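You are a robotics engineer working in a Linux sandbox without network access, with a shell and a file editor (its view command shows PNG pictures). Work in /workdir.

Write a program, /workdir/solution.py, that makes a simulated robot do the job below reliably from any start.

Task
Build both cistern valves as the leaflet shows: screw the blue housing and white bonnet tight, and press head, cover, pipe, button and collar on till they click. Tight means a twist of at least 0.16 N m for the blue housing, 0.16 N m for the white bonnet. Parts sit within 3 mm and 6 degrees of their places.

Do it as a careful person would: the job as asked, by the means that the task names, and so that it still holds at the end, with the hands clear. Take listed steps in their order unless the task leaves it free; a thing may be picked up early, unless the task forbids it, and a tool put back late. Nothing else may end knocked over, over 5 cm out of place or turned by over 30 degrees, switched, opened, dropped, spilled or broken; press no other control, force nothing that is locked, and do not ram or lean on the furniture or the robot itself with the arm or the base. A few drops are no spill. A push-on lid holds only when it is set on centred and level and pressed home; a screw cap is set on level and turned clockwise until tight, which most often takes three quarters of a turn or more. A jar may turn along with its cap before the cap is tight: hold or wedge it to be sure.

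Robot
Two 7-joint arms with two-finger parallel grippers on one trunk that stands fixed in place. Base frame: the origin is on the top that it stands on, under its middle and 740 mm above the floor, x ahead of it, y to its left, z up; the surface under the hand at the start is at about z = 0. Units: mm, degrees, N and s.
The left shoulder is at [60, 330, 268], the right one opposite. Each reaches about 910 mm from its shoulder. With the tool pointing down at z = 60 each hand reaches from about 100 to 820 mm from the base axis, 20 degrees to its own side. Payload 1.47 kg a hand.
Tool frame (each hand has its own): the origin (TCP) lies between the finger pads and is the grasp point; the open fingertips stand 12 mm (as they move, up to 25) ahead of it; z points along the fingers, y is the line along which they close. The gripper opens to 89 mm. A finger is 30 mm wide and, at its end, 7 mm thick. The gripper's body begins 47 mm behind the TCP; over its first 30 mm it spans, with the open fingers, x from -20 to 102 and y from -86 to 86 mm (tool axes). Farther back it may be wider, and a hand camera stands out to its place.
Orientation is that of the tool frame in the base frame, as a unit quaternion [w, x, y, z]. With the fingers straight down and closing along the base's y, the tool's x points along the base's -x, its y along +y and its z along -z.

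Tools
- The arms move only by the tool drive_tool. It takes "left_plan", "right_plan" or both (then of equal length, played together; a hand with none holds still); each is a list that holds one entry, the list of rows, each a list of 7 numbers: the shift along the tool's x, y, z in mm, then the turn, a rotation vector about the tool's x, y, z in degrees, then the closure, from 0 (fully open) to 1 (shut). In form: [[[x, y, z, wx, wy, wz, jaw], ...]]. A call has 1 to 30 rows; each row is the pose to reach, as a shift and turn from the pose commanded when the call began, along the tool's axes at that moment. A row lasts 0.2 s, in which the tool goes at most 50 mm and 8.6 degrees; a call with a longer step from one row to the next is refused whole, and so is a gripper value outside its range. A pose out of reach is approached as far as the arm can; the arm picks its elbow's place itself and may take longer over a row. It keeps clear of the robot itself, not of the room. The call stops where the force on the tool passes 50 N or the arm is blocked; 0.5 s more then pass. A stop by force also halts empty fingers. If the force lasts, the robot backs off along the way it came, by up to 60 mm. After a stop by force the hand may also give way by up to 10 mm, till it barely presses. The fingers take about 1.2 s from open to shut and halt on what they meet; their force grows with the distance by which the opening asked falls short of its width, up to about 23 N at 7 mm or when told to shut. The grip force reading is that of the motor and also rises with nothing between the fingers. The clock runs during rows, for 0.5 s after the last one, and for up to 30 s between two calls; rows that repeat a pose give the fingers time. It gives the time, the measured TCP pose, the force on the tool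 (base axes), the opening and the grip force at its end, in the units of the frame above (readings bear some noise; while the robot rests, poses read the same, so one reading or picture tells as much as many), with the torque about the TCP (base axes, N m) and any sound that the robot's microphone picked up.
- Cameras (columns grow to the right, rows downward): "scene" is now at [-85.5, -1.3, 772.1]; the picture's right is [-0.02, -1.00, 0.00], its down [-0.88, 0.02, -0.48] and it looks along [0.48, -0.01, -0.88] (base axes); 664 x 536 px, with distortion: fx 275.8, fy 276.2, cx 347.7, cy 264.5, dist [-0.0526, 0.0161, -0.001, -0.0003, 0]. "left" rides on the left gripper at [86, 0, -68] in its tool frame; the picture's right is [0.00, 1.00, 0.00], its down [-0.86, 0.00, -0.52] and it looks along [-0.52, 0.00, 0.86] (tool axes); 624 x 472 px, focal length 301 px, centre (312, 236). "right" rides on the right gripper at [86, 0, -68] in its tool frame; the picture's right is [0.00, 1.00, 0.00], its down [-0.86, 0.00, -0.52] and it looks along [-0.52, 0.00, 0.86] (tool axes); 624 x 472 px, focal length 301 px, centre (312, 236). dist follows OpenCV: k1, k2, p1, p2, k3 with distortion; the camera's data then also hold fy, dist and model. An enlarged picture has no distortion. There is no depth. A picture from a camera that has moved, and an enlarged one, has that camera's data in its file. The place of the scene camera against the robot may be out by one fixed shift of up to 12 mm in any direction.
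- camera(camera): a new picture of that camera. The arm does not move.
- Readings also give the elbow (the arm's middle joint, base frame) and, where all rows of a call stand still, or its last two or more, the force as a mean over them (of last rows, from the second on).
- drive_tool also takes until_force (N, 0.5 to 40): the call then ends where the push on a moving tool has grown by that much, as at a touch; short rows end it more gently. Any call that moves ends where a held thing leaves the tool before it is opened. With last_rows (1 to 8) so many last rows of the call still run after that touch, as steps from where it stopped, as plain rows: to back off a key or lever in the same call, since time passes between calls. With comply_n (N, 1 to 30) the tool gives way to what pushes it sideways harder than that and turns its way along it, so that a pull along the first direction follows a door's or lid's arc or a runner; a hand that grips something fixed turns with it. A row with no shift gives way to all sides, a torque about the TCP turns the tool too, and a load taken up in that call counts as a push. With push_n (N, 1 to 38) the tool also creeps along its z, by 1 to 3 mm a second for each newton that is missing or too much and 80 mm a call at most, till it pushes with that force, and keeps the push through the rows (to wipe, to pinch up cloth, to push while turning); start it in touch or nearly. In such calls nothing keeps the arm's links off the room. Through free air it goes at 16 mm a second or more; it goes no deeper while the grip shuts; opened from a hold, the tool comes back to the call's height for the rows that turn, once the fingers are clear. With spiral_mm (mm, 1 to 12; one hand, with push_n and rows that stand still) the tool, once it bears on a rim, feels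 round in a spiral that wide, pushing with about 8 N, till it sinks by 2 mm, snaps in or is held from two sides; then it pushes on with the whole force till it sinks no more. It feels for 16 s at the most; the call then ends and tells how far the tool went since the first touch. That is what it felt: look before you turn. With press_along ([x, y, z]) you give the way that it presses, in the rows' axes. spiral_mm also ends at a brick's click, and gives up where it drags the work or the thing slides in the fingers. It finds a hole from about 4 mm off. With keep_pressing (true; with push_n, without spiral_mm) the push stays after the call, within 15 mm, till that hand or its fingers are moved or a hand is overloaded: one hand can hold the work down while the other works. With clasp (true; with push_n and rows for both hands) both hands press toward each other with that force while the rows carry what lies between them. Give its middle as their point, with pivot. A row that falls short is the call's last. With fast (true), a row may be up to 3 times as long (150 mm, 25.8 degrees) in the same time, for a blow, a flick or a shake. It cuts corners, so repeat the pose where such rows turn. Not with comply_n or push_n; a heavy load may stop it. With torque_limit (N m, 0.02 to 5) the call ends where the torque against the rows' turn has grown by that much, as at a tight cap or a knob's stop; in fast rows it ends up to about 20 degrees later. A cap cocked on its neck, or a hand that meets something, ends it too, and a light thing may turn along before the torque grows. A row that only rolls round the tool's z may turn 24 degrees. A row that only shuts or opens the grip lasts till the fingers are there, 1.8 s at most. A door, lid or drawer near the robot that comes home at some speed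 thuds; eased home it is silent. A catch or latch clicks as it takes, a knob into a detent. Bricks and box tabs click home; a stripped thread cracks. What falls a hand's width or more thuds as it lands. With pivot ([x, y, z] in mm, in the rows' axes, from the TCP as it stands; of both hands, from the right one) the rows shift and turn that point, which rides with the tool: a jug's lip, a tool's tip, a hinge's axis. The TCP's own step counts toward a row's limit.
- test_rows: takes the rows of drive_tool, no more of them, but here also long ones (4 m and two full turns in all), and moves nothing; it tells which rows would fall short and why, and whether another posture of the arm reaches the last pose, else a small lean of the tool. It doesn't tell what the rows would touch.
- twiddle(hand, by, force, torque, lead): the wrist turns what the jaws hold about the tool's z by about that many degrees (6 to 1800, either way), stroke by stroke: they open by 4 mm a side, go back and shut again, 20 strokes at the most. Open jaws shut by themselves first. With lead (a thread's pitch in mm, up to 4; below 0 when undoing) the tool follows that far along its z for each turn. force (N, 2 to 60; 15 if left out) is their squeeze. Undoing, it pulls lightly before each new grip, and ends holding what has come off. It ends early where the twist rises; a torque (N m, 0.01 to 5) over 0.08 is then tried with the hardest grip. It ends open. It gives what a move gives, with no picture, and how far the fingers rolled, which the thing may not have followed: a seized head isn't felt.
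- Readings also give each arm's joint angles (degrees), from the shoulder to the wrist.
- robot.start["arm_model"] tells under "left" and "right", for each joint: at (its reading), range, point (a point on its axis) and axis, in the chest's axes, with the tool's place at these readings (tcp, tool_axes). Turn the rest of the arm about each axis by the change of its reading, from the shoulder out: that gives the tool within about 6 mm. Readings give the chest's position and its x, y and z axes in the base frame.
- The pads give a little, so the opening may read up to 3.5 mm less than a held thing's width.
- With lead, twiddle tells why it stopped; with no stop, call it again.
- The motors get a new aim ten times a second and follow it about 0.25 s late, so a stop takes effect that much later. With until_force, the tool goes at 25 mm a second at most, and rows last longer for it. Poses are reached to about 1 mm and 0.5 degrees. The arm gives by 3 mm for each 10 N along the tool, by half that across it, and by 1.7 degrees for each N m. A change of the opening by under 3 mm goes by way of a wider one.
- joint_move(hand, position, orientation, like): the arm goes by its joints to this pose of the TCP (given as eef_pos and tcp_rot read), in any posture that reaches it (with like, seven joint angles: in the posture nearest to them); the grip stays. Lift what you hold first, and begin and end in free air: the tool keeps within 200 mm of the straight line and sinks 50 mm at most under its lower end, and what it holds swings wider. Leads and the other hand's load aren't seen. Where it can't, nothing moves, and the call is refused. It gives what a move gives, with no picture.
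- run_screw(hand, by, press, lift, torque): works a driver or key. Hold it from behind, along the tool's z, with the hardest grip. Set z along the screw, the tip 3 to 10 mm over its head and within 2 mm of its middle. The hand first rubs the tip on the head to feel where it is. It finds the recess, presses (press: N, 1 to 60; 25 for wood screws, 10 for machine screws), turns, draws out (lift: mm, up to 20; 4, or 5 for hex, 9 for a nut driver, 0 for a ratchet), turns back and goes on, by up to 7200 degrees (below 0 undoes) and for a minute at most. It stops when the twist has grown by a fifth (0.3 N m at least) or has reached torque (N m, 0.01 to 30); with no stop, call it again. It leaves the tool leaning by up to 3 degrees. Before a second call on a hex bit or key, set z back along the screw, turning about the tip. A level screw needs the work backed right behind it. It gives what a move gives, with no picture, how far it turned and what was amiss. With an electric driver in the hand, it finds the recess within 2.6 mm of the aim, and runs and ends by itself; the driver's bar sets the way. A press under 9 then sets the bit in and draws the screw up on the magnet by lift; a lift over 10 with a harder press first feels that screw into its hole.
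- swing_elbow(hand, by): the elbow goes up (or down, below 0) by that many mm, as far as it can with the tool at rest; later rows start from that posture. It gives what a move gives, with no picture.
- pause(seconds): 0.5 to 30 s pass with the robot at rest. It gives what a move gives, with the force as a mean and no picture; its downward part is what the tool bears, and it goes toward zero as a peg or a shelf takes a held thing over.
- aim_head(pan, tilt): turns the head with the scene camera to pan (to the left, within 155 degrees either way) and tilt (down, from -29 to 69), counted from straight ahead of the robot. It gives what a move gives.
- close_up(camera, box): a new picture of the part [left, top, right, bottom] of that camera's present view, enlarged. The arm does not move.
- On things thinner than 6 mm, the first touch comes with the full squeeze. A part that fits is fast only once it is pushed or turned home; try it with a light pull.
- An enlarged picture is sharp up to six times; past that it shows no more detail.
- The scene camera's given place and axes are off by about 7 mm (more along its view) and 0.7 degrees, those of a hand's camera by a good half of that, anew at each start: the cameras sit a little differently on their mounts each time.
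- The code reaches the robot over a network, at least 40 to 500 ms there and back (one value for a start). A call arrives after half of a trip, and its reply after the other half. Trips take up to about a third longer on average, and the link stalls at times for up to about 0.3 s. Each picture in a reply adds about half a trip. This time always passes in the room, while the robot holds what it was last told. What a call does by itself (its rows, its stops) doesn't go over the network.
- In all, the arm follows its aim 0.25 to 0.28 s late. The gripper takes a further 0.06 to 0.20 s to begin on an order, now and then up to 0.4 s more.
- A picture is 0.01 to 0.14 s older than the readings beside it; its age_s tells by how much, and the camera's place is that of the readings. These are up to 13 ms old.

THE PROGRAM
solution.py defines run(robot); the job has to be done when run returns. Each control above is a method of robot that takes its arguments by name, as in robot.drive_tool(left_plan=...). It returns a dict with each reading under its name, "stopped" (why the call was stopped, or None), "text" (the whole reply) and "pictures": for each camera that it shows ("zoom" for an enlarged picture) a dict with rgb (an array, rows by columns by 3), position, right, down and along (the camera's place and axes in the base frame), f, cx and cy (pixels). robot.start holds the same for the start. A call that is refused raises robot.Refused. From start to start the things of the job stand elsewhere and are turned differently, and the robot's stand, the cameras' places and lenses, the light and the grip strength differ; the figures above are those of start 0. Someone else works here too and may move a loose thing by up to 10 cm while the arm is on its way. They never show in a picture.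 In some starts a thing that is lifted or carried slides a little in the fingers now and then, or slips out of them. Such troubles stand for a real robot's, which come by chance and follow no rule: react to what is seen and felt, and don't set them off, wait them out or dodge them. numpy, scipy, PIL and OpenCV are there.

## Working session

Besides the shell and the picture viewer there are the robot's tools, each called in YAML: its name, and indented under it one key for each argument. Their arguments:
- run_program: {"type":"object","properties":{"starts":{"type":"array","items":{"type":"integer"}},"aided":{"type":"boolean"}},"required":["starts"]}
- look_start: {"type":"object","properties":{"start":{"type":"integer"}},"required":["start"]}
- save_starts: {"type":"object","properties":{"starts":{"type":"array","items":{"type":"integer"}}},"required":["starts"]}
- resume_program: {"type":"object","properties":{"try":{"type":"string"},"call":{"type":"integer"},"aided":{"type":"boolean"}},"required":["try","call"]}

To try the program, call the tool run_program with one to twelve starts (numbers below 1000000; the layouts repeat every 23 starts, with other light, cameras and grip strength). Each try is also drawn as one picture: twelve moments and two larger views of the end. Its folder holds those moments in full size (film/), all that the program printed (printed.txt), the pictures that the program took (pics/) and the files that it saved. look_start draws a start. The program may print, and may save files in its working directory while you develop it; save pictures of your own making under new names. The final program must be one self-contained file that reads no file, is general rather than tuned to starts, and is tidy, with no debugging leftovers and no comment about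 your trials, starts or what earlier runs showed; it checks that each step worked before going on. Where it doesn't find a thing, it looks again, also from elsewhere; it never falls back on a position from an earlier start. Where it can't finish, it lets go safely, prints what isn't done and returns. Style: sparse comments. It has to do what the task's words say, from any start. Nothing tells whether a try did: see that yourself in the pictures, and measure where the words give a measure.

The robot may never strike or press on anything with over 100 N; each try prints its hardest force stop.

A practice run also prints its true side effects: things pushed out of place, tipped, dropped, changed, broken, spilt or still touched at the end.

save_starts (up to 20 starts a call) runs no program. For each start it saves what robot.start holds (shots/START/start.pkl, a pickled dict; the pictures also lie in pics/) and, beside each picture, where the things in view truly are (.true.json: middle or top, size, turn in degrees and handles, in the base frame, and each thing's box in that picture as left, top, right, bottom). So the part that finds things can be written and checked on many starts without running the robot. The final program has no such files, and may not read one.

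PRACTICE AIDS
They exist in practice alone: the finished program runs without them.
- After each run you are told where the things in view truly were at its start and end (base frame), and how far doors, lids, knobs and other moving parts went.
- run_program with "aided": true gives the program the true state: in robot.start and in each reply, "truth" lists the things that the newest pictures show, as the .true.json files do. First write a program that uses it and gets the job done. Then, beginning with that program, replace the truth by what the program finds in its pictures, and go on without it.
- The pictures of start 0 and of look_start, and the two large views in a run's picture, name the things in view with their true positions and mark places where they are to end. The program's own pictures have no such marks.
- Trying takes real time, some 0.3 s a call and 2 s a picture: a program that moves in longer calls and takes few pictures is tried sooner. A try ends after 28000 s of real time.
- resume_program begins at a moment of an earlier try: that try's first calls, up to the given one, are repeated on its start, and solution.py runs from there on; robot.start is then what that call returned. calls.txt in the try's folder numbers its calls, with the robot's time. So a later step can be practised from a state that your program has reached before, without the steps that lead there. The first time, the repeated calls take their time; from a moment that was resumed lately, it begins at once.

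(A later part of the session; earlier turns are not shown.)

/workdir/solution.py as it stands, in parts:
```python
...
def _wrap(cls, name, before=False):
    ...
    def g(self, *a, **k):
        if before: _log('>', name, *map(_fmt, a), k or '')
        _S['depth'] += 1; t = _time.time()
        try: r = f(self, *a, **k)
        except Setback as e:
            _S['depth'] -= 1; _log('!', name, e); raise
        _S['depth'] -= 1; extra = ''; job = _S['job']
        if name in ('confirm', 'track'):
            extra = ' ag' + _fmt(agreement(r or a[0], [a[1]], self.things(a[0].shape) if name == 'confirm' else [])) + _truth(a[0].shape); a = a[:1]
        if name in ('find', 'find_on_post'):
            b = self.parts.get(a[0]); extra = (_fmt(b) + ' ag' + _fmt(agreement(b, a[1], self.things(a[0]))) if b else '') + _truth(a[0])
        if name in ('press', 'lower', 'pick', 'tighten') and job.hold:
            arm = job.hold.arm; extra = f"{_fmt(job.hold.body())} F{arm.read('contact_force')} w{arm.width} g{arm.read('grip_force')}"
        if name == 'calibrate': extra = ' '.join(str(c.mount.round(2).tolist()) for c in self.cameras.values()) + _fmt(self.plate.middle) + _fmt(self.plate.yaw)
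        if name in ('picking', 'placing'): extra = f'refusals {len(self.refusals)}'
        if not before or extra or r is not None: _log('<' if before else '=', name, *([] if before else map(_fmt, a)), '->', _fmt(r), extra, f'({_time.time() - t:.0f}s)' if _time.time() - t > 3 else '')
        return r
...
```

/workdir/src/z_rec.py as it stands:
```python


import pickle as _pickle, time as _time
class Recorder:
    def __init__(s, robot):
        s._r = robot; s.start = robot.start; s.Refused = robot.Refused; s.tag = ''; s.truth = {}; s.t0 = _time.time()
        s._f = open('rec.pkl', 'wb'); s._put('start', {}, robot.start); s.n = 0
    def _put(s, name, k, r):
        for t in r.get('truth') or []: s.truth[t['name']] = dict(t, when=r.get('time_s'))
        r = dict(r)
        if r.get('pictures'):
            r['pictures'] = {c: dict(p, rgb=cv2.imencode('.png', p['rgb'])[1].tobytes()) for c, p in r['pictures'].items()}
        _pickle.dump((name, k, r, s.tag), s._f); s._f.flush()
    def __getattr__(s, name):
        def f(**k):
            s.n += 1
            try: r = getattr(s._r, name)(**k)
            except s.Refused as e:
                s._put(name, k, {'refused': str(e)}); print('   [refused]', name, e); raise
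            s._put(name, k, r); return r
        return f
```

```bash
cd /workdir && sed -i "s/\*map(_fmt, a), k or '')/*map(_fmt, a))/" src/z_dbg.py && grep -E '^ *[0-9]+ +[0-9]+\.[0-9] ' runs/016_start3/log.txt | grep -v '= find [a-z ]*\[' | cut -c1-200 | awk '/build bonnet/{f=1} {print} /build housing/{exit}' | head -120
```

```text
   0    0.0 > survey [6] (left right) 
  42   72.6 < survey -> [12]  (40s)
  42   72.6 = find_fixture [12] -> True  
  42   72.6 > circle right [193.0, 101.0, 14.6] 290 {'points': array([[134.20750646, -46.57390011,  32.84485435],
  49   82.7 < circle -> (. .)  (7s)
  49   82.7 > circle left [193.0, 101.0, 14.6] 290 {'points': array([[134.20750646, -46.57390011,  32.84485435],
  60  107.3 < circle -> (. . .)  (14s)
  60  107.3 = calibrate [17] -> None [-2.97, -2.75, 2.02, -0.18, 0.27, 0.11] [0.99, -5.75, 1.32, 0.03, -0.16, 0.23][194.7, 99.5, 14.6]-0.06 
  60  107.3 = calibrate [17] -> None [-2.95, -2.72, 2.21, -0.2, 0.27, 0.11] [0.9, -5.65, 1.28, 0.01, -0.19, 0.26][194.7, 99.5, 14.6]-0.06 
  60  107.3 > build seal 
  62  107.3   = placing <hold left [0.0, 0.0, 25.3] 0.0> post -> <move post <hold left [0.0, 0.0, 25.3] 0.0> ([194.7, 159.5, 71.3] 58.32 0.00) open 59> refusals 0 
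  62  107.3  = picking <seal [212.8, 554.9, 0.0] lean 0.0> post -> <move post <hold left [0.0, 0.0, 25.3] 0.0> ([212.8, 554.9, 25.3] 165.81 0.00) open 59> refusals 0 (5s)
  62  107.3  > pick <move post <hold left [0.0, 0.0, 25.3] 0.0> ([212.8, 554.9, 25.3] 165.81 0.00) open 59> . 
  65  123.2   = confirm <seal [212.8, 554.9, 0.0] lean 0.0> -> <seal [212.4, 555.0, 0.0] lean 0.0>  ag(0.90 0.58 1.00) TRUE [213.0, 555.0] z[0.0, 9.0] tilt 0 
  69  130.5  < pick -> None <seal [212.7, 556.2, -0.0] lean 0.2> F[0.7, -0.1, 1.5] w42.4 g26.6 (8s)
  69  130.5  > fit 
  69  130.5   = placing <hold left [0.6, 0.0, 24.5] 0.1> post -> None refusals 0 
  69  130.5  ! fit the seal cannot be put down from this grip
  69  130.5  PRINT the seal cannot be put down from this grip; trying again
  69  130.5  > recover 
  70  132.1   > set_down stand 
  70  132.1    = placing <hold left [0.6, 0.0, 24.5] 0.1> stand -> None refusals 0 
  70  132.1   ! set_down the seal cannot be put down from this grip
  70  132.1   > set_down lie 
  70  132.1    = placing <hold left [0.6, 0.0, 24.5] 0.1> lie -> None refusals 0 
  70  132.1   ! set_down the seal cannot be put down from this grip
  72  135.8  > search seal 
  72  135.8   > circle left [212.7, 556.2, 4.3] 310 
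  82  150.9   < circle -> (. . .)  (10s)
  82  150.9   = find seal (. . .) -> True <seal [213.0, 555.6, 0.0] lean 0.0> ag(0.96 0.55 3.00) TRUE [213.0, 556.0] z[0.0, 9.0] tilt 0 
  84  150.9   = placing <hold left [0.0, 0.0, 25.3] 0.0> post -> <move post <hold left [0.0, 0.0, 25.3] 0.0> ([194.7, 159.5, 71.3] 58.32 0.00) open 59> refusals 0 
  84  150.9  = picking <seal [213.0, 555.6, 0.0] lean 0.0> post -> <move post <hold left [0.0, 0.0, 25.3] 0.0> ([213.0, 555.6, 25.3] 165.86 0.00) open 59> refusals 0 
  84  150.9  > pick <move post <hold left [0.0, 0.0, 25.3] 0.0> ([213.0, 555.6, 25.3] 165.86 0.00) open 59> . 
  87  158.1   = confirm <seal [213.0, 555.6, 0.0] lean 0.0> -> <seal [212.6, 555.5, 0.0] lean 0.0>  ag(0.91 0.58 1.00) TRUE [213.0, 556.0] z[0.0, 9.0] tilt 0 
  91  165.4  < pick -> None <seal [212.8, 556.3, -0.0] lean 0.1> F[0.0, 0.2, 0.0] w42.2 g25.8 (7s)
  91  165.4  > fit 
  92  165.4   = placing <hold left [1.1, 0.0, 25.2] -0.5> post -> <move post <hold left [1.1, 0.0, 25.2] -0.5> ([195.2, 160.3, 71.2] 58.32 -0.45) open 59> refusals 0 
  94  171.2   = track <seal [194.3, 158.7, 110.4] lean 0.1> -> None  ag(0.78 0.76 1.00) TRUE [195.0, 159.0] z[110.0, 120.0] tilt 0 
  96  174.8    # drive_tool stopped in row 3 (left hand): the force on the tool changed by as much as was asked; the commanded pose now lies on the row's line, as far along as the tool got
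  97  199.7     # drive_tool the left tool went since the first touch: [-1.1, 0.0, -1.0]
  97  199.7    = press 7 -> None <seal [194.3, 159.7, 44.8] lean 0.3> F[2.2, -1.1, 6.5] w41.6 g24.7 (21s)
  97  199.7   = lower 46.00 -> True <seal [194.3, 159.7, 44.8] lean 0.3> F[2.2, -1.1, 6.5] w41.6 g24.7 (22s)
 100  203.2   = find_on_post seal (.) -> True <seal [194.3, 159.9, 46.1] lean 0.0> ag(0.91 0.79 0.90) TRUE [195.0, 160.0] z[46.0, 55.0] tilt 0 
 100  203.2 < build -> True  (67s)
 100  203.2 > build teal float 
 102  203.2   = placing <hold left [0.0, 0.0, 44.2] 0.0> post -> <move post <hold left [0.0, 0.0, 44.2] 0.0> ([194.6, 54.5, 104.2] 46.04 0.00) open 70> refusals 0 
 102  203.2  = picking <teal float [24.6, -135.9, 0.0] lean 0.0> post -> <move post <hold left [0.0, 0.0, 44.2] 0.0> ([24.6, -135.9, 44.2] 15.65 0.00) open 70> refusals 0 
 102  203.2  > pick <move post <hold left [0.0, 0.0, 44.2] 0.0> ([24.6, -135.9, 44.2] 15.65 0.00) open 70> . 
 105  209.2   = confirm <teal float [24.6, -135.9, 0.0] lean 0.0> -> <teal float [25.3, -135.9, 0.0] lean 0.0>  ag(0.94 0.85 1.00) TRUE [25.0, -136.0] z[0.0, 45.0] tilt 0 
 109  216.3  < pick -> None <teal float [25.1, -135.3, 0.0] lean 0.0> F[-0.9, -0.6, -0.1] w52.8 g25.6 (7s)
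 109  216.3  > fit 
 110  216.3   = placing <hold left [0.1, -0.0, 44.1] 0.1> post -> <move post <hold left [0.1, -0.0, 44.1] 0.1> ([194.7, 54.7, 104.1] 46.04 0.11) open 70> refusals 0 
 112  220.3   = track <teal float [192.4, 53.9, 159.4] lean 0.1> -> <teal float [193.6, 55.1, 158.7] lean 0.2>  ag(0.86 0.76 1.00) TRUE [193.0, 55.0] z[160.0, 205.0] tilt 0 
 113  220.3   = placing <hold left [-1.7, 0.0, 44.8] 0.3> post -> <move post <hold left [-1.7, 0.0, 44.8] 0.3> ([193.6, 53.5, 104.9] 46.04 0.25) open 70> refusals 0 
 115  222.7   = track <teal float [195.4, 53.8, 161.6] lean 0.4> -> None  ag(0.83 0.75 1.00) TRUE [195.0, 54.0] z[162.0, 207.0] tilt 0 
 117  229.3   = lower 60.00 -> True <teal float [194.6, 54.5, 60.2] lean 0.2> F[0.8, 1.5, 0.2] w52.8 g26.3 (3s)
 120  232.3   = find_on_post teal float (.) -> True <teal float [194.6, 54.5, 59.5] lean 0.0> ag(0.87 0.83 0.82) TRUE [195.0, 55.0] z[60.0, 105.0] tilt 0 
 120  232.3 < build -> True  (22s)
 120  232.3 > build strainer 
 137  232.3   = placing <hold right [0.0, 0.0, 47.1] 0.0> post -> None refusals 16 (13s)
 138  232.3   = placing <hold right [-5.0, 0.0, 47.1] 0.0> post -> None refusals 16 
 139  232.3   = placing <hold right [5.0, 0.0, 47.1] 0.0> post -> None refusals 16 
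 140  232.3   = placing <hold right [0.0, 0.0, 50.1] 0.0> post -> None refusals 16 
 157  232.3   = placing <hold right [5.2, 0.0, 49.7] -12.0> post -> None refusals 32 (15s)
 174  232.3   = placing <hold right [-5.2, 0.0, 49.7] 12.0> post -> None refusals 48 (16s)
 175  232.3   = placing <hold right [-9.0, 0.0, 47.1] 0.0> post -> None refusals 48 
 177  232.3   = placing <hold left [0.0, 0.0, 47.1] 0.0> post -> <move post <hold left [0.0, 0.0, 47.1] 0.0> ([194.6, 54.5, 172.1] 46.04 0.00) open 28> refusals 48 
 177  232.3  = picking <strainer [294.0, -241.5, 0.0] lean 0.0> post -> <move post <hold left [0.0, 0.0, 47.1] 0.0> ([294.0, -241.5, 47.1] 42.26 0.00) open 28> refusals 48 (48s)
 177  232.3  > pick <move post <hold left [0.0, 0.0, 47.1] 0.0> ([294.0, -241.5, 47.1] 42.26 0.00) open 28> . 
 180  262.2   = confirm <strainer [294.0, -241.5, 0.0] lean 0.0> -> <strainer [294.1, -241.2, 0.0] lean 0.0>  ag(0.90 0.55 1.00) TRUE [294.0, -241.0] z[0.0, 34.0] tilt 0 
 184  269.6  < pick -> None <strainer [294.4, -241.5, -0.0] lean 0.2> F[0.0, -0.5, 0.3] w11.9 g26.9 (7s)
 184  269.6  > fit 
 185  269.6   = placing <hold left [0.2, 0.0, 46.4] 0.4> post -> <move post <hold left [0.2, 0.0, 46.4] 0.4> ([195.0, 54.9, 171.4] 46.04 0.43) open 28> refusals 0 
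 187  273.8   = track <strainer [193.9, 54.4, 162.6] lean 0.3> -> None  ag(0.73 0.45 1.00) TRUE [194.0, 55.0] z[163.0, 197.0] tilt 1 
 189  278.0    # drive_tool stopped in row 6 (left hand): the force on the tool changed by as much as was asked; the commanded pose now lies on the row's line, as far along as the tool got
 189  278.0   = lower 125.00 -> True <strainer [195.1, 55.0, 125.0] lean 0.1> F[0.1, -0.7, 0.2] w11.9 g26.8 
 192  280.6   = find_on_post strainer (.) -> True <strainer [194.2, 53.7, 126.0] lean 0.0> ag(0.84 0.35 0.55) TRUE [195.0, 55.0] z[125.0, 159.0] tilt 0 
 192  280.6 < build -> True  (65s)
 192  280.6 > build piston 
 194  280.6   = placing <hold left [0.0, 0.0, 80.1] 0.0> post -> <move post <hold left [0.0, 0.0, 80.1] 0.0> ([194.7, 159.5, 135.1] 58.32 0.00) open 40> refusals 0 
 194  280.6  = picking <piston [353.3, 360.3, 0.0] lean 0.0> post -> <move post <hold left [0.0, 0.0, 80.1] 0.0> ([353.3, 360.3, 80.1] 115.90 0.00) open 40> refusals 0 
 194  280.6  > pick <move post <hold left [0.0, 0.0, 80.1] 0.0> ([353.3, 360.3, 80.1] 115.90 0.00) open 40> . 
 197  285.8   = confirm <piston [353.3, 360.3, 0.0] lean 0.0> -> <piston [353.6, 359.9, 0.0] lean 0.0>  ag(0.86 0.68 1.00) TRUE [354.0, 360.0] z[0.0, 87.0] tilt 0 
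 201  292.5  < pick -> None <piston [353.6, 359.9, -0.0] lean 0.1> F[1.1, -0.3, 0.9] w23.7 g26.8 (8s)
 201  292.5  > fit 
 202  292.5   = placing <hold left [-1.6, 0.0, 79.7] 0.5> post -> <move post <hold left [-1.6, 0.0, 79.7] 0.5> ([194.2, 158.8, 134.7] 58.32 0.47) open 40> refusals 0 
 204  296.9   = track <piston [194.2, 158.7, 111.8] lean 0.4> -> None  ag(0.79 0.71 1.00) TRUE [195.0, 159.0] z[112.0, 199.0] tilt 0 
 206  301.9    # drive_tool stopped in row 9 (left hand): the force on the tool changed by as much as was asked; the commanded pose now lies on the row's line, as far along as the tool got
 206  301.9   = lower 55.00 -> True <piston [195.1, 159.7, 54.9] lean 0.1> F[0.5, -0.8, 0.9] w23.7 g27.2 
 209  304.7   = find_on_post piston (.) -> True <piston [195.5, 159.5, 55.0] lean 0.0> ag(0.88 0.88 1.00) TRUE [196.0, 160.0] z[55.0, 142.0] tilt 0 
 209  304.7 < build -> True  (21s)
 209  304.7 > build diaphragm 
 211  304.7   = placing <hold left [0.0, 0.0, 26.6] 0.0> post -> <move post <hold left [0.0, 0.0, 26.6] 0.0> ([194.6, 54.5, 171.6] 46.04 0.00) open 41> refusals 0 
 211  304.7  = picking <diaphragm [371.1, 166.6, 0.0] lean 0.0> post -> <move post <hold left [0.0, 0.0, 26.6] 0.0> ([371.1, 166.6, 26.6] 82.28 0.00) open 41> refusals 0 
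 211  304.7  > pick <move post <hold left [0.0, 0.0, 26.6] 0.0> ([371.1, 166.6, 26.6] 82.28 0.00) open 41> . 
 214  309.1   = confirm <diaphragm [371.1, 166.6, 0.0] lean 0.0> -> <diaphragm [371.4, 166.1, 0.0] lean 0.0>  ag(0.91 0.75 1.00) TRUE [372.0, 167.0] z[0.0, 9.0] tilt 0 
 218  316.1  < pick -> None <diaphragm [371.7, 166.0, -0.0] lean 0.3> F[0.9, -0.4, 0.1] w25.1 g27.1 (7s)
 218  316.1  > fit 
 219  316.1   = placing <hold left [-1.0, 0.0, 26.4] 0.2> post -> <move post <hold left [-1.0, 0.0, 26.4] 0.2> ([194.0, 53.9, 171.4] 46.04 0.18) open 41> refusals 0 
 221  319.8   = track <diaphragm [193.9, 55.1, 176.6] lean 0.1> -> <diaphragm [195.5, 56.8, 175.4] lean 1.2>  ag(0.78 0.40 1.00) TRUE [195.0, 56.0] z[177.0, 186.0] tilt 1 
 222  319.8   = placing <hold left [-3.4, -0.0, 27.6] 1.3> post -> <move post <hold left [-3.4, -0.0, 27.6] 1.3> ([192.7, 52.5, 172.7] 46.04 1.34) open 41> refusals 0 
 224  322.1   = track <diaphragm [195.2, 54.4, 174.1] lean 0.1> -> None  ag(0.77 0.42 1.00) TRUE [194.0, 54.0] z[175.0, 185.0] tilt 1 
 226  325.7    # drive_tool stopped in row 3 (left hand): the force on the tool changed by as much as was asked; the commanded pose now lies on the row's line, as far along as the tool got
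 227  328.7     # drive_tool the left tool went since the first touch: [-0.9, 0.7, -12.3] | stopped in row 1 (left hand): it sank and bears again, or is held from two sides; the commanded pose is now 
 227  328.7    = press 7 -> None <diaphragm [194.8, 55.3, 143.3] lean 0.5> F[-0.2, -0.2, -0.5] w24.9 g26.9 (4s)
 227  328.7   = lower 145.00 -> True <diaphragm [194.8, 55.3, 143.3] lean 0.5> F[-0.2, -0.2, -0.5] w24.9 g26.9 (6s)
 230  331.3   = find_on_post diaphragm (.) -> True <diaphragm [194.2, 54.1, 144.1] lean 0.0> ag(0.93 0.82 0.93) TRUE [194.0, 54.0] z[145.0, 154.0] tilt 0 
 230  331.3 < build -> True  (27s)
 230  331.3 > build yellow float 
 262  331.3   = placing <hold right [-3.6, 0.0, 40.5] 12.0> post -> None refusals 31 (28s)
 276  331.3   = placing <hold right [1.2, 0.0, 41.5] 12.0> post -> None refusals 44 
 283  331.3   = placing <hold right [-7.3, 0.0, 42.0] 22.0> post -> <move post <hold right [-7.3, 0.0, 42.0] 22.0> ([202.8, 163.2, 102.6] 24.61 22.00) open 59> refusals 49 (7s)
 283  331.3  = picking <yellow float [227.6, 300.0, 0.0] lean 0.0> post -> <move post <hold right [-7.3, 0.0, 42.0] 22.0> ([233.9, 293.8, 41.6] -44.90 22.00) open 59> refusals 49 (87s)
 283  331.3  > pick <move post <hold right [-7.3, 0.0, 42.0] 22.0> ([233.9, 293.8, 41.6] -44.90 22.00) open 59> . 
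 289  374.1   = confirm <yellow float [227.6, 300.0, 0.0] lean 0.0> -> <yellow float [227.8, 299.5, 0.0] lean 0.0>  ag(0.94 0.92 1.00) TRUE [228.0, 300.0] z[0.0, 30.0] tilt 0 
 293  382.2  < pick -> None <yellow float [226.9, 298.6, 0.0] lean 0.5> F[0.2, -0.1, 0.3] w42.8 g26.7 (20s)
 293  382.2  > fit 
 295  382.2   = placing <hold right [-8.0, 0.0, 41.7] 21.9> post -> <move post <hold right [-8.0, 0.0, 41.7] 21.9> ([198.1, 152.2, 102.7] -65.39 21.90) open 59> refusals 1 
 297  386.0   = track <yellow float [194.5, 159.7, 157.1] lean 0.2> -> None  ag(0.63 0.69 1.00) TRUE [194.0, 160.0] z[157.0, 188.0] tilt 0 
 299  392.7   = lower 61.00 -> True <yellow float [193.9, 160.1, 61.0] lean 0.3> F[-0.1, -0.9, 1.5] w42.8 g25.9 (7s)
```

```bash
cd /workdir; ls; ls runs | tail -5; wc -l src/*.py; cat mk.sh
```

```text
dev
mk.sh
pics
runs
shots
solution.py
src
start0
015_start12
015_start14
015_start3
015_start8
016_start3
  256 src/a_model.py
  459 src/b_vision.py
  153 src/c_arm.py
  255 src/d_plan.py
  352 src/e_job.py
   30 src/x_survey.py
   62 src/z_dbg.py
   21 src/z_rec.py
 1588 total
#!/bin/sh
cd /workdir/src
if [ "$1" = final ]; then cat a_model.py b_vision.py c_arm.py d_plan.py e_job.py > ../solution.py
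else cat a_model.py b_vision.py c_arm.py d_plan.py e_job.py z_rec.py z_dbg.py $2 > ../solution.py; fi
cd .. && python3 -c "import solution" && wc -l solution.py
```

```bash
cd /workdir; cat src/a_model.py
```

```text
"""Builds the fill valve and the flush valve on their fixture, in the leaflet's order."""
import heapq
import re
from dataclasses import dataclass, replace

import cv2
import numpy as np
from scipy.spatial import ConvexHull
from scipy.spatial.transform import Rotation

UP = np.array([0.0, 0.0, 1.0])
SIDE = {'left': 1, 'right': -1}
STROKE = 89.0
NO_CYLINDERS = np.zeros((0, 8))


class Setback(Exception):
    """A step did not work out; the job looks again and retries."""


def unit(v):
    return v / (np.linalg.norm(v, axis=-1, keepdims=True) + 1e-12)


def heading(deg):
    return np.array([np.cos(np.radians(deg)), np.sin(np.radians(deg)), 0.0])


def angle(a, b):
    return float(np.degrees(np.arccos(np.clip(a @ b, -1, 1))))


def wrap(deg):
    return (deg + 180) % 360 - 180


def apart(a, b):
    """Distance in the plane of the table."""
    return np.linalg.norm((a - b)[..., :2], axis=-1)


def turn(vector):
    return Rotation.from_rotvec(vector, degrees=True).as_matrix()


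def attitude(yaw, tilt=0.0):
    """Tool axes. Yaw is the way the hand camera faces; a positive tilt raises the camera."""
    return turn(UP * yaw) @ np.diag([-1.0, 1.0, -1.0]) @ turn([0, tilt, 0])


def fingertip(width):
    """How far the fingertips stand ahead of the TCP."""
    return np.sqrt(55 ** 2 - (width / 2 - 9) ** 2) - 29.8


def hand_boxes(width):
    """The +y half of the hand as boxes (x0, x1, y0, y1, z0, z1) in the tool frame."""
    t, a = fingertip(width), width / 2
    return np.array([
        (-15, 15, a, a + 7, t - 40, t), (-9, 9, a, a + 14, t - 42, t - 9),
        (-15, 15, a, a + 21, t - 60, t - 40), (-12, 12, a, a + 34, t - 80, t - 52),
        (-9, 9, a, min(a + 52, 87), t - 100, t - 61), (-22, 31, 0, 54, -80, -46),
        (-37, 38, 0, 54, -160, -80), (-58, -30, 0, 16, -121, -79), (73, 111, 0, 14, -101, -64),
        (35, 90, 0, 6, -128, -86), (-48, 48, 0, 48, -330, -150)], float)


@dataclass(frozen=True, eq=False)
class Shape:
    """A turned piece: (radius, top) of each step from the foot up, and the bore seen from above."""
    name: str
    colour: str
    steps: tuple
    bore: float = 0.0

    @property
    def height(self):
        return self.steps[-1][1]

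    @property
    def radius(self):
        return max(r for r, _ in self.steps)

    @property
    def sections(self):
        return [(r, low, top) for (r, top), (_, low) in zip(self.steps, ((0, 0),) + self.steps)]

    def rests(self):
        """The ways it can lie on a flat top, as (lean, height of its middle), upright first."""
        profile = np.array([(s * r, z - self.height / 2) for r, *ends in self.sections for z in ends for s in (-1, 1)])
        hull, rests = ConvexHull(profile), []
        for ends, (nr, nz, offset) in zip(hull.simplices, hull.equations):
            a, b = profile[ends] @ [nz, -nr]
            if nr > -1e-6 and min(a, b) < 2 and max(a, b) > -2:
                rests.append((float(np.degrees(np.arccos(-nz))), -offset))
        return sorted(rests)


@dataclass(frozen=True, eq=False)
class Part(Shape):
    """Heights: entry is the top of what the part goes over, seat is where its foot ends up,
    and grips are the fingertips' heights over its foot, the best first."""
    post: str = ''
    entry: float = 0.0
    seat: float = 0.0
    joint: str = 'loose'
    width: float = 0.0
    grips: tuple = ()
    socket: float = 0.0
    reversible: bool = False


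PARTS = (
    Part('seal', 'black', ((21.3, 8.7),), 6.0, 'flush', 95, 46, 'loose', 43, (1.5,), 6.0, True),
    Part('teal float', 'teal', ((26.9, 44.4),), 13.8, 'fill', 145, 60, 'loose', 54, (22, 33), 13.8, True),
    Part('strainer', 'brass', ((5.9, 33),), 0, 'fill', 145, 125, 'loose', 12, (22, 25), 0, True),
    Part('piston', 'white', ((21, 6), (12, 86.3)), 5.4, 'flush', 95, 55, 'loose', 24, (55, 68), 5.4),
    Part('diaphragm', 'red', ((12.6, 8.5),), 6.5, 'fill', 159, 145, 'loose', 25, (1.5,), 6.5, True),
    Part('yellow float', 'yellow', ((21.5, 29.3),), 12.7, 'flush', 142, 61, 'loose', 43, (14, 20), 12.7, True),
    Part('bonnet', 'white', ((21.1, 35.4), (12, 44.8)), 0, 'fill', 159, 133, 'screw', 42, (10, 22), 13.5),
    Part('housing', 'blue', ((28.5, 19.5), (27.8, 117.3)), 24.5, 'flush', 142, 30, 'screw', 56, (82, 95), 23.5),
    Part('cover', 'green', ((18.9, 16.8),), 0, 'fill', 179, 169, 'click', 38, (3, 8), 12.5),
    Part('head', 'grey', ((24.1, 8.8), (28.4, 19.6), (16, 29.4)), 4.6, 'flush', 148, 140, 'click', 57, (10,), 4.6),
    Part('pipe', 'purple', ((13.5, 11.7), (9, 59.6)), 5.8, 'nipple', 46, 30, 'click', 18, (35, 45), 5.8),
    Part('rod', 'orange', ((3.9, 105.5),), 0, 'flush', 170, 96, 'loose', 8, (84,), 0, True),
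    Part('spring', 'steel', ((7.7, 21.1),), 0, 'flush', 202, 170, 'loose', 16, (5, 10), 0, True),
    Part('button', 'chrome', ((14.7, 16.8),), 0, 'flush', 202, 192, 'click', 30, (2.5, 7), 4.5),
    Part('collar', 'chrome', ((21, 33.3), (25.9, 41.2)), 16.5, 'flush', 210, 160, 'click', 52, (24, 33), 16.5),
)
PART = {part.name: part for part in PARTS}

# Each post with its offset along the plate.
POSTS = {
    'flush': (Shape('flush post', 'white', ((23, 16.3), (4.9, 64.5))), 60.0),
    'fill': (Shape('fill post', 'white', ((17.9, 28.5), (13, 114.4)), 6.45), -45.0),
    'nipple': (Shape('nipple', 'white', ((5.45, 14.7),)), -100.0),
}
PLATE, RACK, LEAFLET = (99.2, 249.0, 29.3), (36.0, 111.0, 22.0), (193.0, 420.0, 265.0)
PLATE_TOP, ROD_OFFSET, ROD_FOOT = 30.0, 28.0, 6.0
ARM_BASE = Shape('arm base', 'white', ((64, 14), (47, 260)))
POLE = Shape('pole', 'black', ((52, 45), (36, 300)))


def ring(radius, z, count):
    a = np.arange(count) * 2 * np.pi / count
    return np.stack([radius * np.cos(a), radius * np.sin(a), np.full(count, float(z))], 1)


class Body:
    """A shape somewhere in the room."""

    def __init__(self, shape, foot, axis=UP):
        self.shape, self.foot, self.axis = shape, np.array(foot, float), unit(np.array(axis, float))
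        side = unit(np.cross(self.axis, [0, 1, 0] if abs(self.axis[1]) < 0.9 else [1, 0, 0]))
        self.frame = np.stack([side, np.cross(self.axis, side), self.axis])

    @property
    def middle(self):
        return self.foot + self.axis * self.shape.height / 2

    @property
    def lean(self):
        return angle(self.axis, UP)

    @classmethod
    def about(cls, shape, middle, axis):
        return cls(shape, middle - axis * shape.height / 2, axis)

    def moved(self, shift, spin=(0, 0, 0)):
        return Body.about(self.shape, self.middle + shift, turn(spin) @ self.axis)

    def cylinders(self):
        return np.array([[*self.foot + low * self.axis, *self.axis, r, top - low] for r, low, top in self.shape.sections])

    def skin(self, spacing=5.0, margin=0.0):
        """Points on the surface; the margin keeps them off its edges."""
        rings, sections = [], self.shape.sections
        radii = [self.shape.socket if isinstance(self.shape, Part) else 0] + [s[0] for s in sections] + [self.shape.bore]
        spread = lambda a, b: np.linspace(a + margin, b - margin, int((b - a) / spacing) + 2) if b - a > 2 * margin else [(a + b) / 2]
        for r, low, top in sections:
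            rings += [(r, z) for z in spread(low, top)]
        for z, a, b in zip([0] + [s[2] for s in sections], radii, radii[1:]):
            rings += [(r, z) for r in spread(min(a, b), max(a, b))]
        return self.foot + np.concatenate([ring(r, z, max(6, int(6.3 * r / spacing))) for r, z in rings]) @ self.frame

    def outline(self, eye):
        """Points and tangents of the edges that show from the eye."""
        shape, sections = self.shape, self.shape.sections
        o = self.frame @ (eye - self.foot)
        radii = [0] + [s[0] for s in sections] + [0]
        rims = [(r, low) for (r, low, _), under in zip(sections, radii) if r > under]
        rims += [(r, top) for (r, _, top), above in zip(sections, radii[2:]) if r > above]
        rims += [(r, z) for r, z in ((shape.bore, shape.height), (getattr(shape, 'socket', 0), 0)) if r]
        points = [ring(r, z, int(np.clip(2.5 * r, 16, 48))) for r, z in rims]
        tangents = [unit(np.cross(UP, p)) for p in points]
        for r, low, top in sections:
            if np.hypot(o[0], o[1]) > r:
                count = max(2, int((top - low) / 3))
                z = low + (top - low) * (np.arange(count) + 0.5) / count
                for side in (-1, 1):
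                    a = np.degrees(np.arctan2(o[1], o[0]) + side * np.arccos(r / np.hypot(o[0], o[1])))
                    points.append(r * heading(a) + z[:, None] * UP)
                    tangents.append(np.tile(UP, (count, 1)))
        return self.foot + np.concatenate(points) @ self.frame, np.concatenate(tangents) @ self.frame


class Block:
    """A box that stands on the table."""

    def __init__(self, size, centre, yaw):
        self.size, self.yaw = np.array(size), yaw
        self.middle = np.array([centre[0], centre[1], size[2] / 2])
        self.R = turn(UP * yaw)

    def at(self, x, y, z):
        return self.middle * [1, 1, 0] + np.stack(np.broadcast_arrays(x, y, z), -1) @ self.R.T

    def covers(self, point):
        return bool((abs((point - self.middle) @ self.R) < self.size / 2)[:2].all())

    def moved(self, shift, spin=(0, 0, 0)):
        return Block(self.size, self.middle + shift, self.yaw + spin[2])

    def cylinders(self):
        return NO_CYLINDERS

    def grid(self, spacing):
        return np.meshgrid(*[np.linspace(-s / 2, s / 2, int(s / spacing) + 2) for s in self.size[:2]])

    def skin(self, spacing=5.0):
        x, y = self.grid(spacing)
        rim = (abs(x) == x.max()) | (abs(y) == y.max())
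        walls = [self.at(x[rim], y[rim], z) for z in np.arange(2, self.size[2], spacing * 1.5)]
        return np.concatenate([self.at(x.ravel(), y.ravel(), self.size[2] + 0.7)] + walls)

    def outline(self, eye):
        a, b, top = self.size / [2, 2, 1]
        u, v = np.linspace(-0.92, 0.92, 16), np.linspace(-0.96, 0.96, 32)
        sides = [self.at(a * u, s * b, top) for s in (-1, 1)] + [self.at(s * a, b * v, top) for s in (-1, 1)]
        return np.concatenate(sides), np.repeat(self.R.T[:2], [32, 64], 0)


class Leaflet:
    """The card that leans back from its front edge."""

    def __init__(self, edge, yaw):
        self.R = turn(UP * yaw)
        self.edge = edge

    def cylinders(self):
        return NO_CYLINDERS

    def skin(self, spacing=10.0):
        depth, width, height = LEAFLET
        u, y = (a.ravel() for a in np.meshgrid(np.linspace(0, 1, int(height / spacing)), np.linspace(-0.51, 0.51, int(width / spacing))))
        faces = [np.stack([x, y * width, u * height], 1) for x in (0.88 * depth * u - 4, depth + 0 * u)]
        return self.edge + np.concatenate(faces) @ self.R.T
```

```bash
cd /workdir; cat src/c_arm.py
```

```text
class Arm:
    """One arm. A stance is (TCP, yaw, tilt); routes run in polar coordinates round the shoulder."""

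    def __init__(self, link, name):
        self.link, self.name, self.side = link, name, SIDE[name]
        self.base = np.array(link.robot.start['arm_model'][name]['point'][0]) * [1, 1, 0]
        self.jaw = 1.0 if self.read('grip_force') > 5 else self.closure(self.width)
        picture, (p, R) = link.robot.start['pictures'].get(name) or link.call('camera', camera=name)['pictures'][name], self.pose()
        self.eye, self.lens = (picture['position'] - p) @ R, np.array([picture[k] for k in ('right', 'down', 'along')]) @ R
        self.focal, self.size = picture['f'], np.array(picture['rgb'].shape[1::-1])

    def read(self, key):
        return self.link.state[f'{self.name}_{key}']

    @property
    def width(self):
        return self.read('gripper_width')

    @staticmethod
    def closure(width):
        return float(np.clip(1 - width / STROKE, 0, 1))

    def pose(self):
        w, x, y, z = self.read('tcp_rot')
        return np.array(self.read('eef_pos'), float), Rotation.from_quat([x, y, z, w]).as_matrix()

    def bearing(self, p):
        return float(np.degrees(np.arctan2(p[1] - self.base[1], p[0] - self.base[0])))

    def radius(self, p):
        return float(np.linalg.norm(p[:2] - self.base[:2]))

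    def yaw_at(self, p, roll):
        """The yaw at which the last joint is about `roll` degrees into its range."""
        return self.bearing(p) + self.side * roll

    def polar(self, bearing, radius, z, roll, tilt):
        """A stance given as for the left arm and mirrored for the right one."""
        p = self.base + radius * heading(self.side * bearing) + z * UP
        return p, self.yaw_at(p, roll), tilt

    def stance(self):
        p, R = self.pose()
        yaw = np.degrees(np.arctan2(-R[0, 1], R[1, 1]))
        near = self.yaw_at(p, 180 + self.read('joint angles')[6])
        return p, near + (yaw - near + 180) % 360 - 180, np.degrees(np.arctan2(R[2, 0], -R[2, 2]))

    def swing(self, a, b, step=42.0, twist=7.5):
        ends = np.array([[self.radius(p), self.bearing(p), p[2], yaw, tilt] for p, yaw, tilt in (a, b)])
        d = ends[1] - ends[0]
        length = np.linalg.norm([d[0], np.radians(d[1]) * ends[:, 0].max(), d[2]])
        n = int(np.ceil(max(length / step, np.hypot(d[3], d[4]) / twist) - 0.02))
        way = [ends[0] + d * i / n for i in range(1, n + 1)]
        return [(self.base + r * heading(az) + z * UP, attitude(yaw, tilt)) for r, az, z, yaw, tilt in way]

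    def route(self, stances, **pace):
        stances = [self.stance()] + list(stances)
        return [pose for a, b in zip(stances, stances[1:]) for pose in self.swing(a, b, **pace)]

    def over(self, goal, height):
        """Stances that lead up to a safe height, across, and down to the goal."""
        here = self.stance()
        lifted = [(np.array([p[0], p[1], max(p[2], height)]), yaw, tilt) for p, yaw, tilt in (here, goal)]
        return lifted + [goal]

    def rows(self, poses):
        p0, R0 = self.pose()
        rows, last = [], np.zeros(3)
        for p, R in poses:
            w = Rotation.from_matrix(R0.T @ R).as_rotvec(degrees=True)
            last = min((w, w - 360 * unit(w)), key=lambda v: np.linalg.norm(v - last))
            rows.append([*(R0.T @ (p - p0)).tolist(), *last.tolist(), self.jaw])
        return rows

    def reaches(self, stances):
        step = 60.0
        while len(poses := self.route(stances, step=step, twist=step / 2.5)) > 30:
            step *= 1.2
        if not poses:
            return True
        try:
            reply = self.link.call('test_rows', **{self.name + '_plan': [self.rows(poses)]})
        except self.link.robot.Refused:
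            return False
        return 'every row is in reach' in reply['text']

    def drive(self, rows, **options):
        return self.link.call('drive_tool', **{self.name + '_plan': [rows]}, **options)

    def follow(self, poses, **options):
        """Returns whether all poses were played."""
        while poses:
            rows = self.rows(poses[:30])
            n = next((i for i, row in enumerate(rows) if np.linalg.norm(row[3:6]) > 165), len(rows))
            if self.drive(rows[:n], **options)['stopped']:
                return False
            poses = poses[n:]
        return True

    def travel(self, stances, width=None):
        if width is not None:
            self.jaw = self.closure(width)
        played = self.follow(self.route(stances) or [self.pose()])
        if not played or np.linalg.norm(self.pose()[0] - stances[-1][0]) > 12:
            raise Setback(f'the {self.name} arm fell short')

    def go(self, p, R=None, step=30.0, **options):
        p0, R0 = self.pose()
        w = Rotation.from_matrix(R0.T @ (R0 if R is None else R)).as_rotvec(degrees=True)
        n = int(np.ceil(max(np.linalg.norm(p - p0) / step, np.linalg.norm(w) / 7, 1)))
        return self.follow([(p0 + (p - p0) * i / n, R0 @ turn(w * i / n)) for i in range(1, n + 1)], **options)

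    def straighten(self):
        """Brings the elbow back over the line from the shoulder to the hand."""
        q = self.read('joint angles')
        like = [-self.side * self.bearing(self.pose()[0]), -20, 0, q[3], 0, 80, q[6]]
        try:
            self.link.call('joint_move', hand=self.name, position=self.read('eef_pos'), orientation=self.read('tcp_rot'), like=like)
        except self.link.robot.Refused:
            pass

    def frame(self, points):
        """The box of the hand camera's picture that holds the points."""
        p, R = self.pose()
        q = ((points - p) @ R - self.eye) @ self.lens.T
        pixels = self.size / 2 + self.focal * q[:, :2] / np.maximum(q[:, 2:], 10)
        low, high = pixels.min(0), pixels.max(0)
        size = self.size * np.clip(((high - low + 16) / self.size).max(), 0.25, 1)
        corner = np.clip((low + high - size) / 2, 0, self.size - size)
        return [int(v) for v in (*corner, *(corner + size))]

    def still(self, rows=1, **options):
        return self.drive([[0, 0, 0, 0, 0, 0, self.jaw]] * rows, **options)

    def grip(self, width):
        self.jaw = self.closure(width)
        return self.still()


class Link:
    """The robot with its latest readings and what its microphone has heard."""

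    def __init__(self, robot):
        self.robot, self.state, self.heard = robot, robot.start, []

    def call(self, control, **arguments):
        reply = getattr(self.robot, control)(**arguments)
        if 'left_eef_pos' in reply:
            self.state = reply
        self.heard += re.findall(r'heard: (.*)', reply['text'])
        return reply
```

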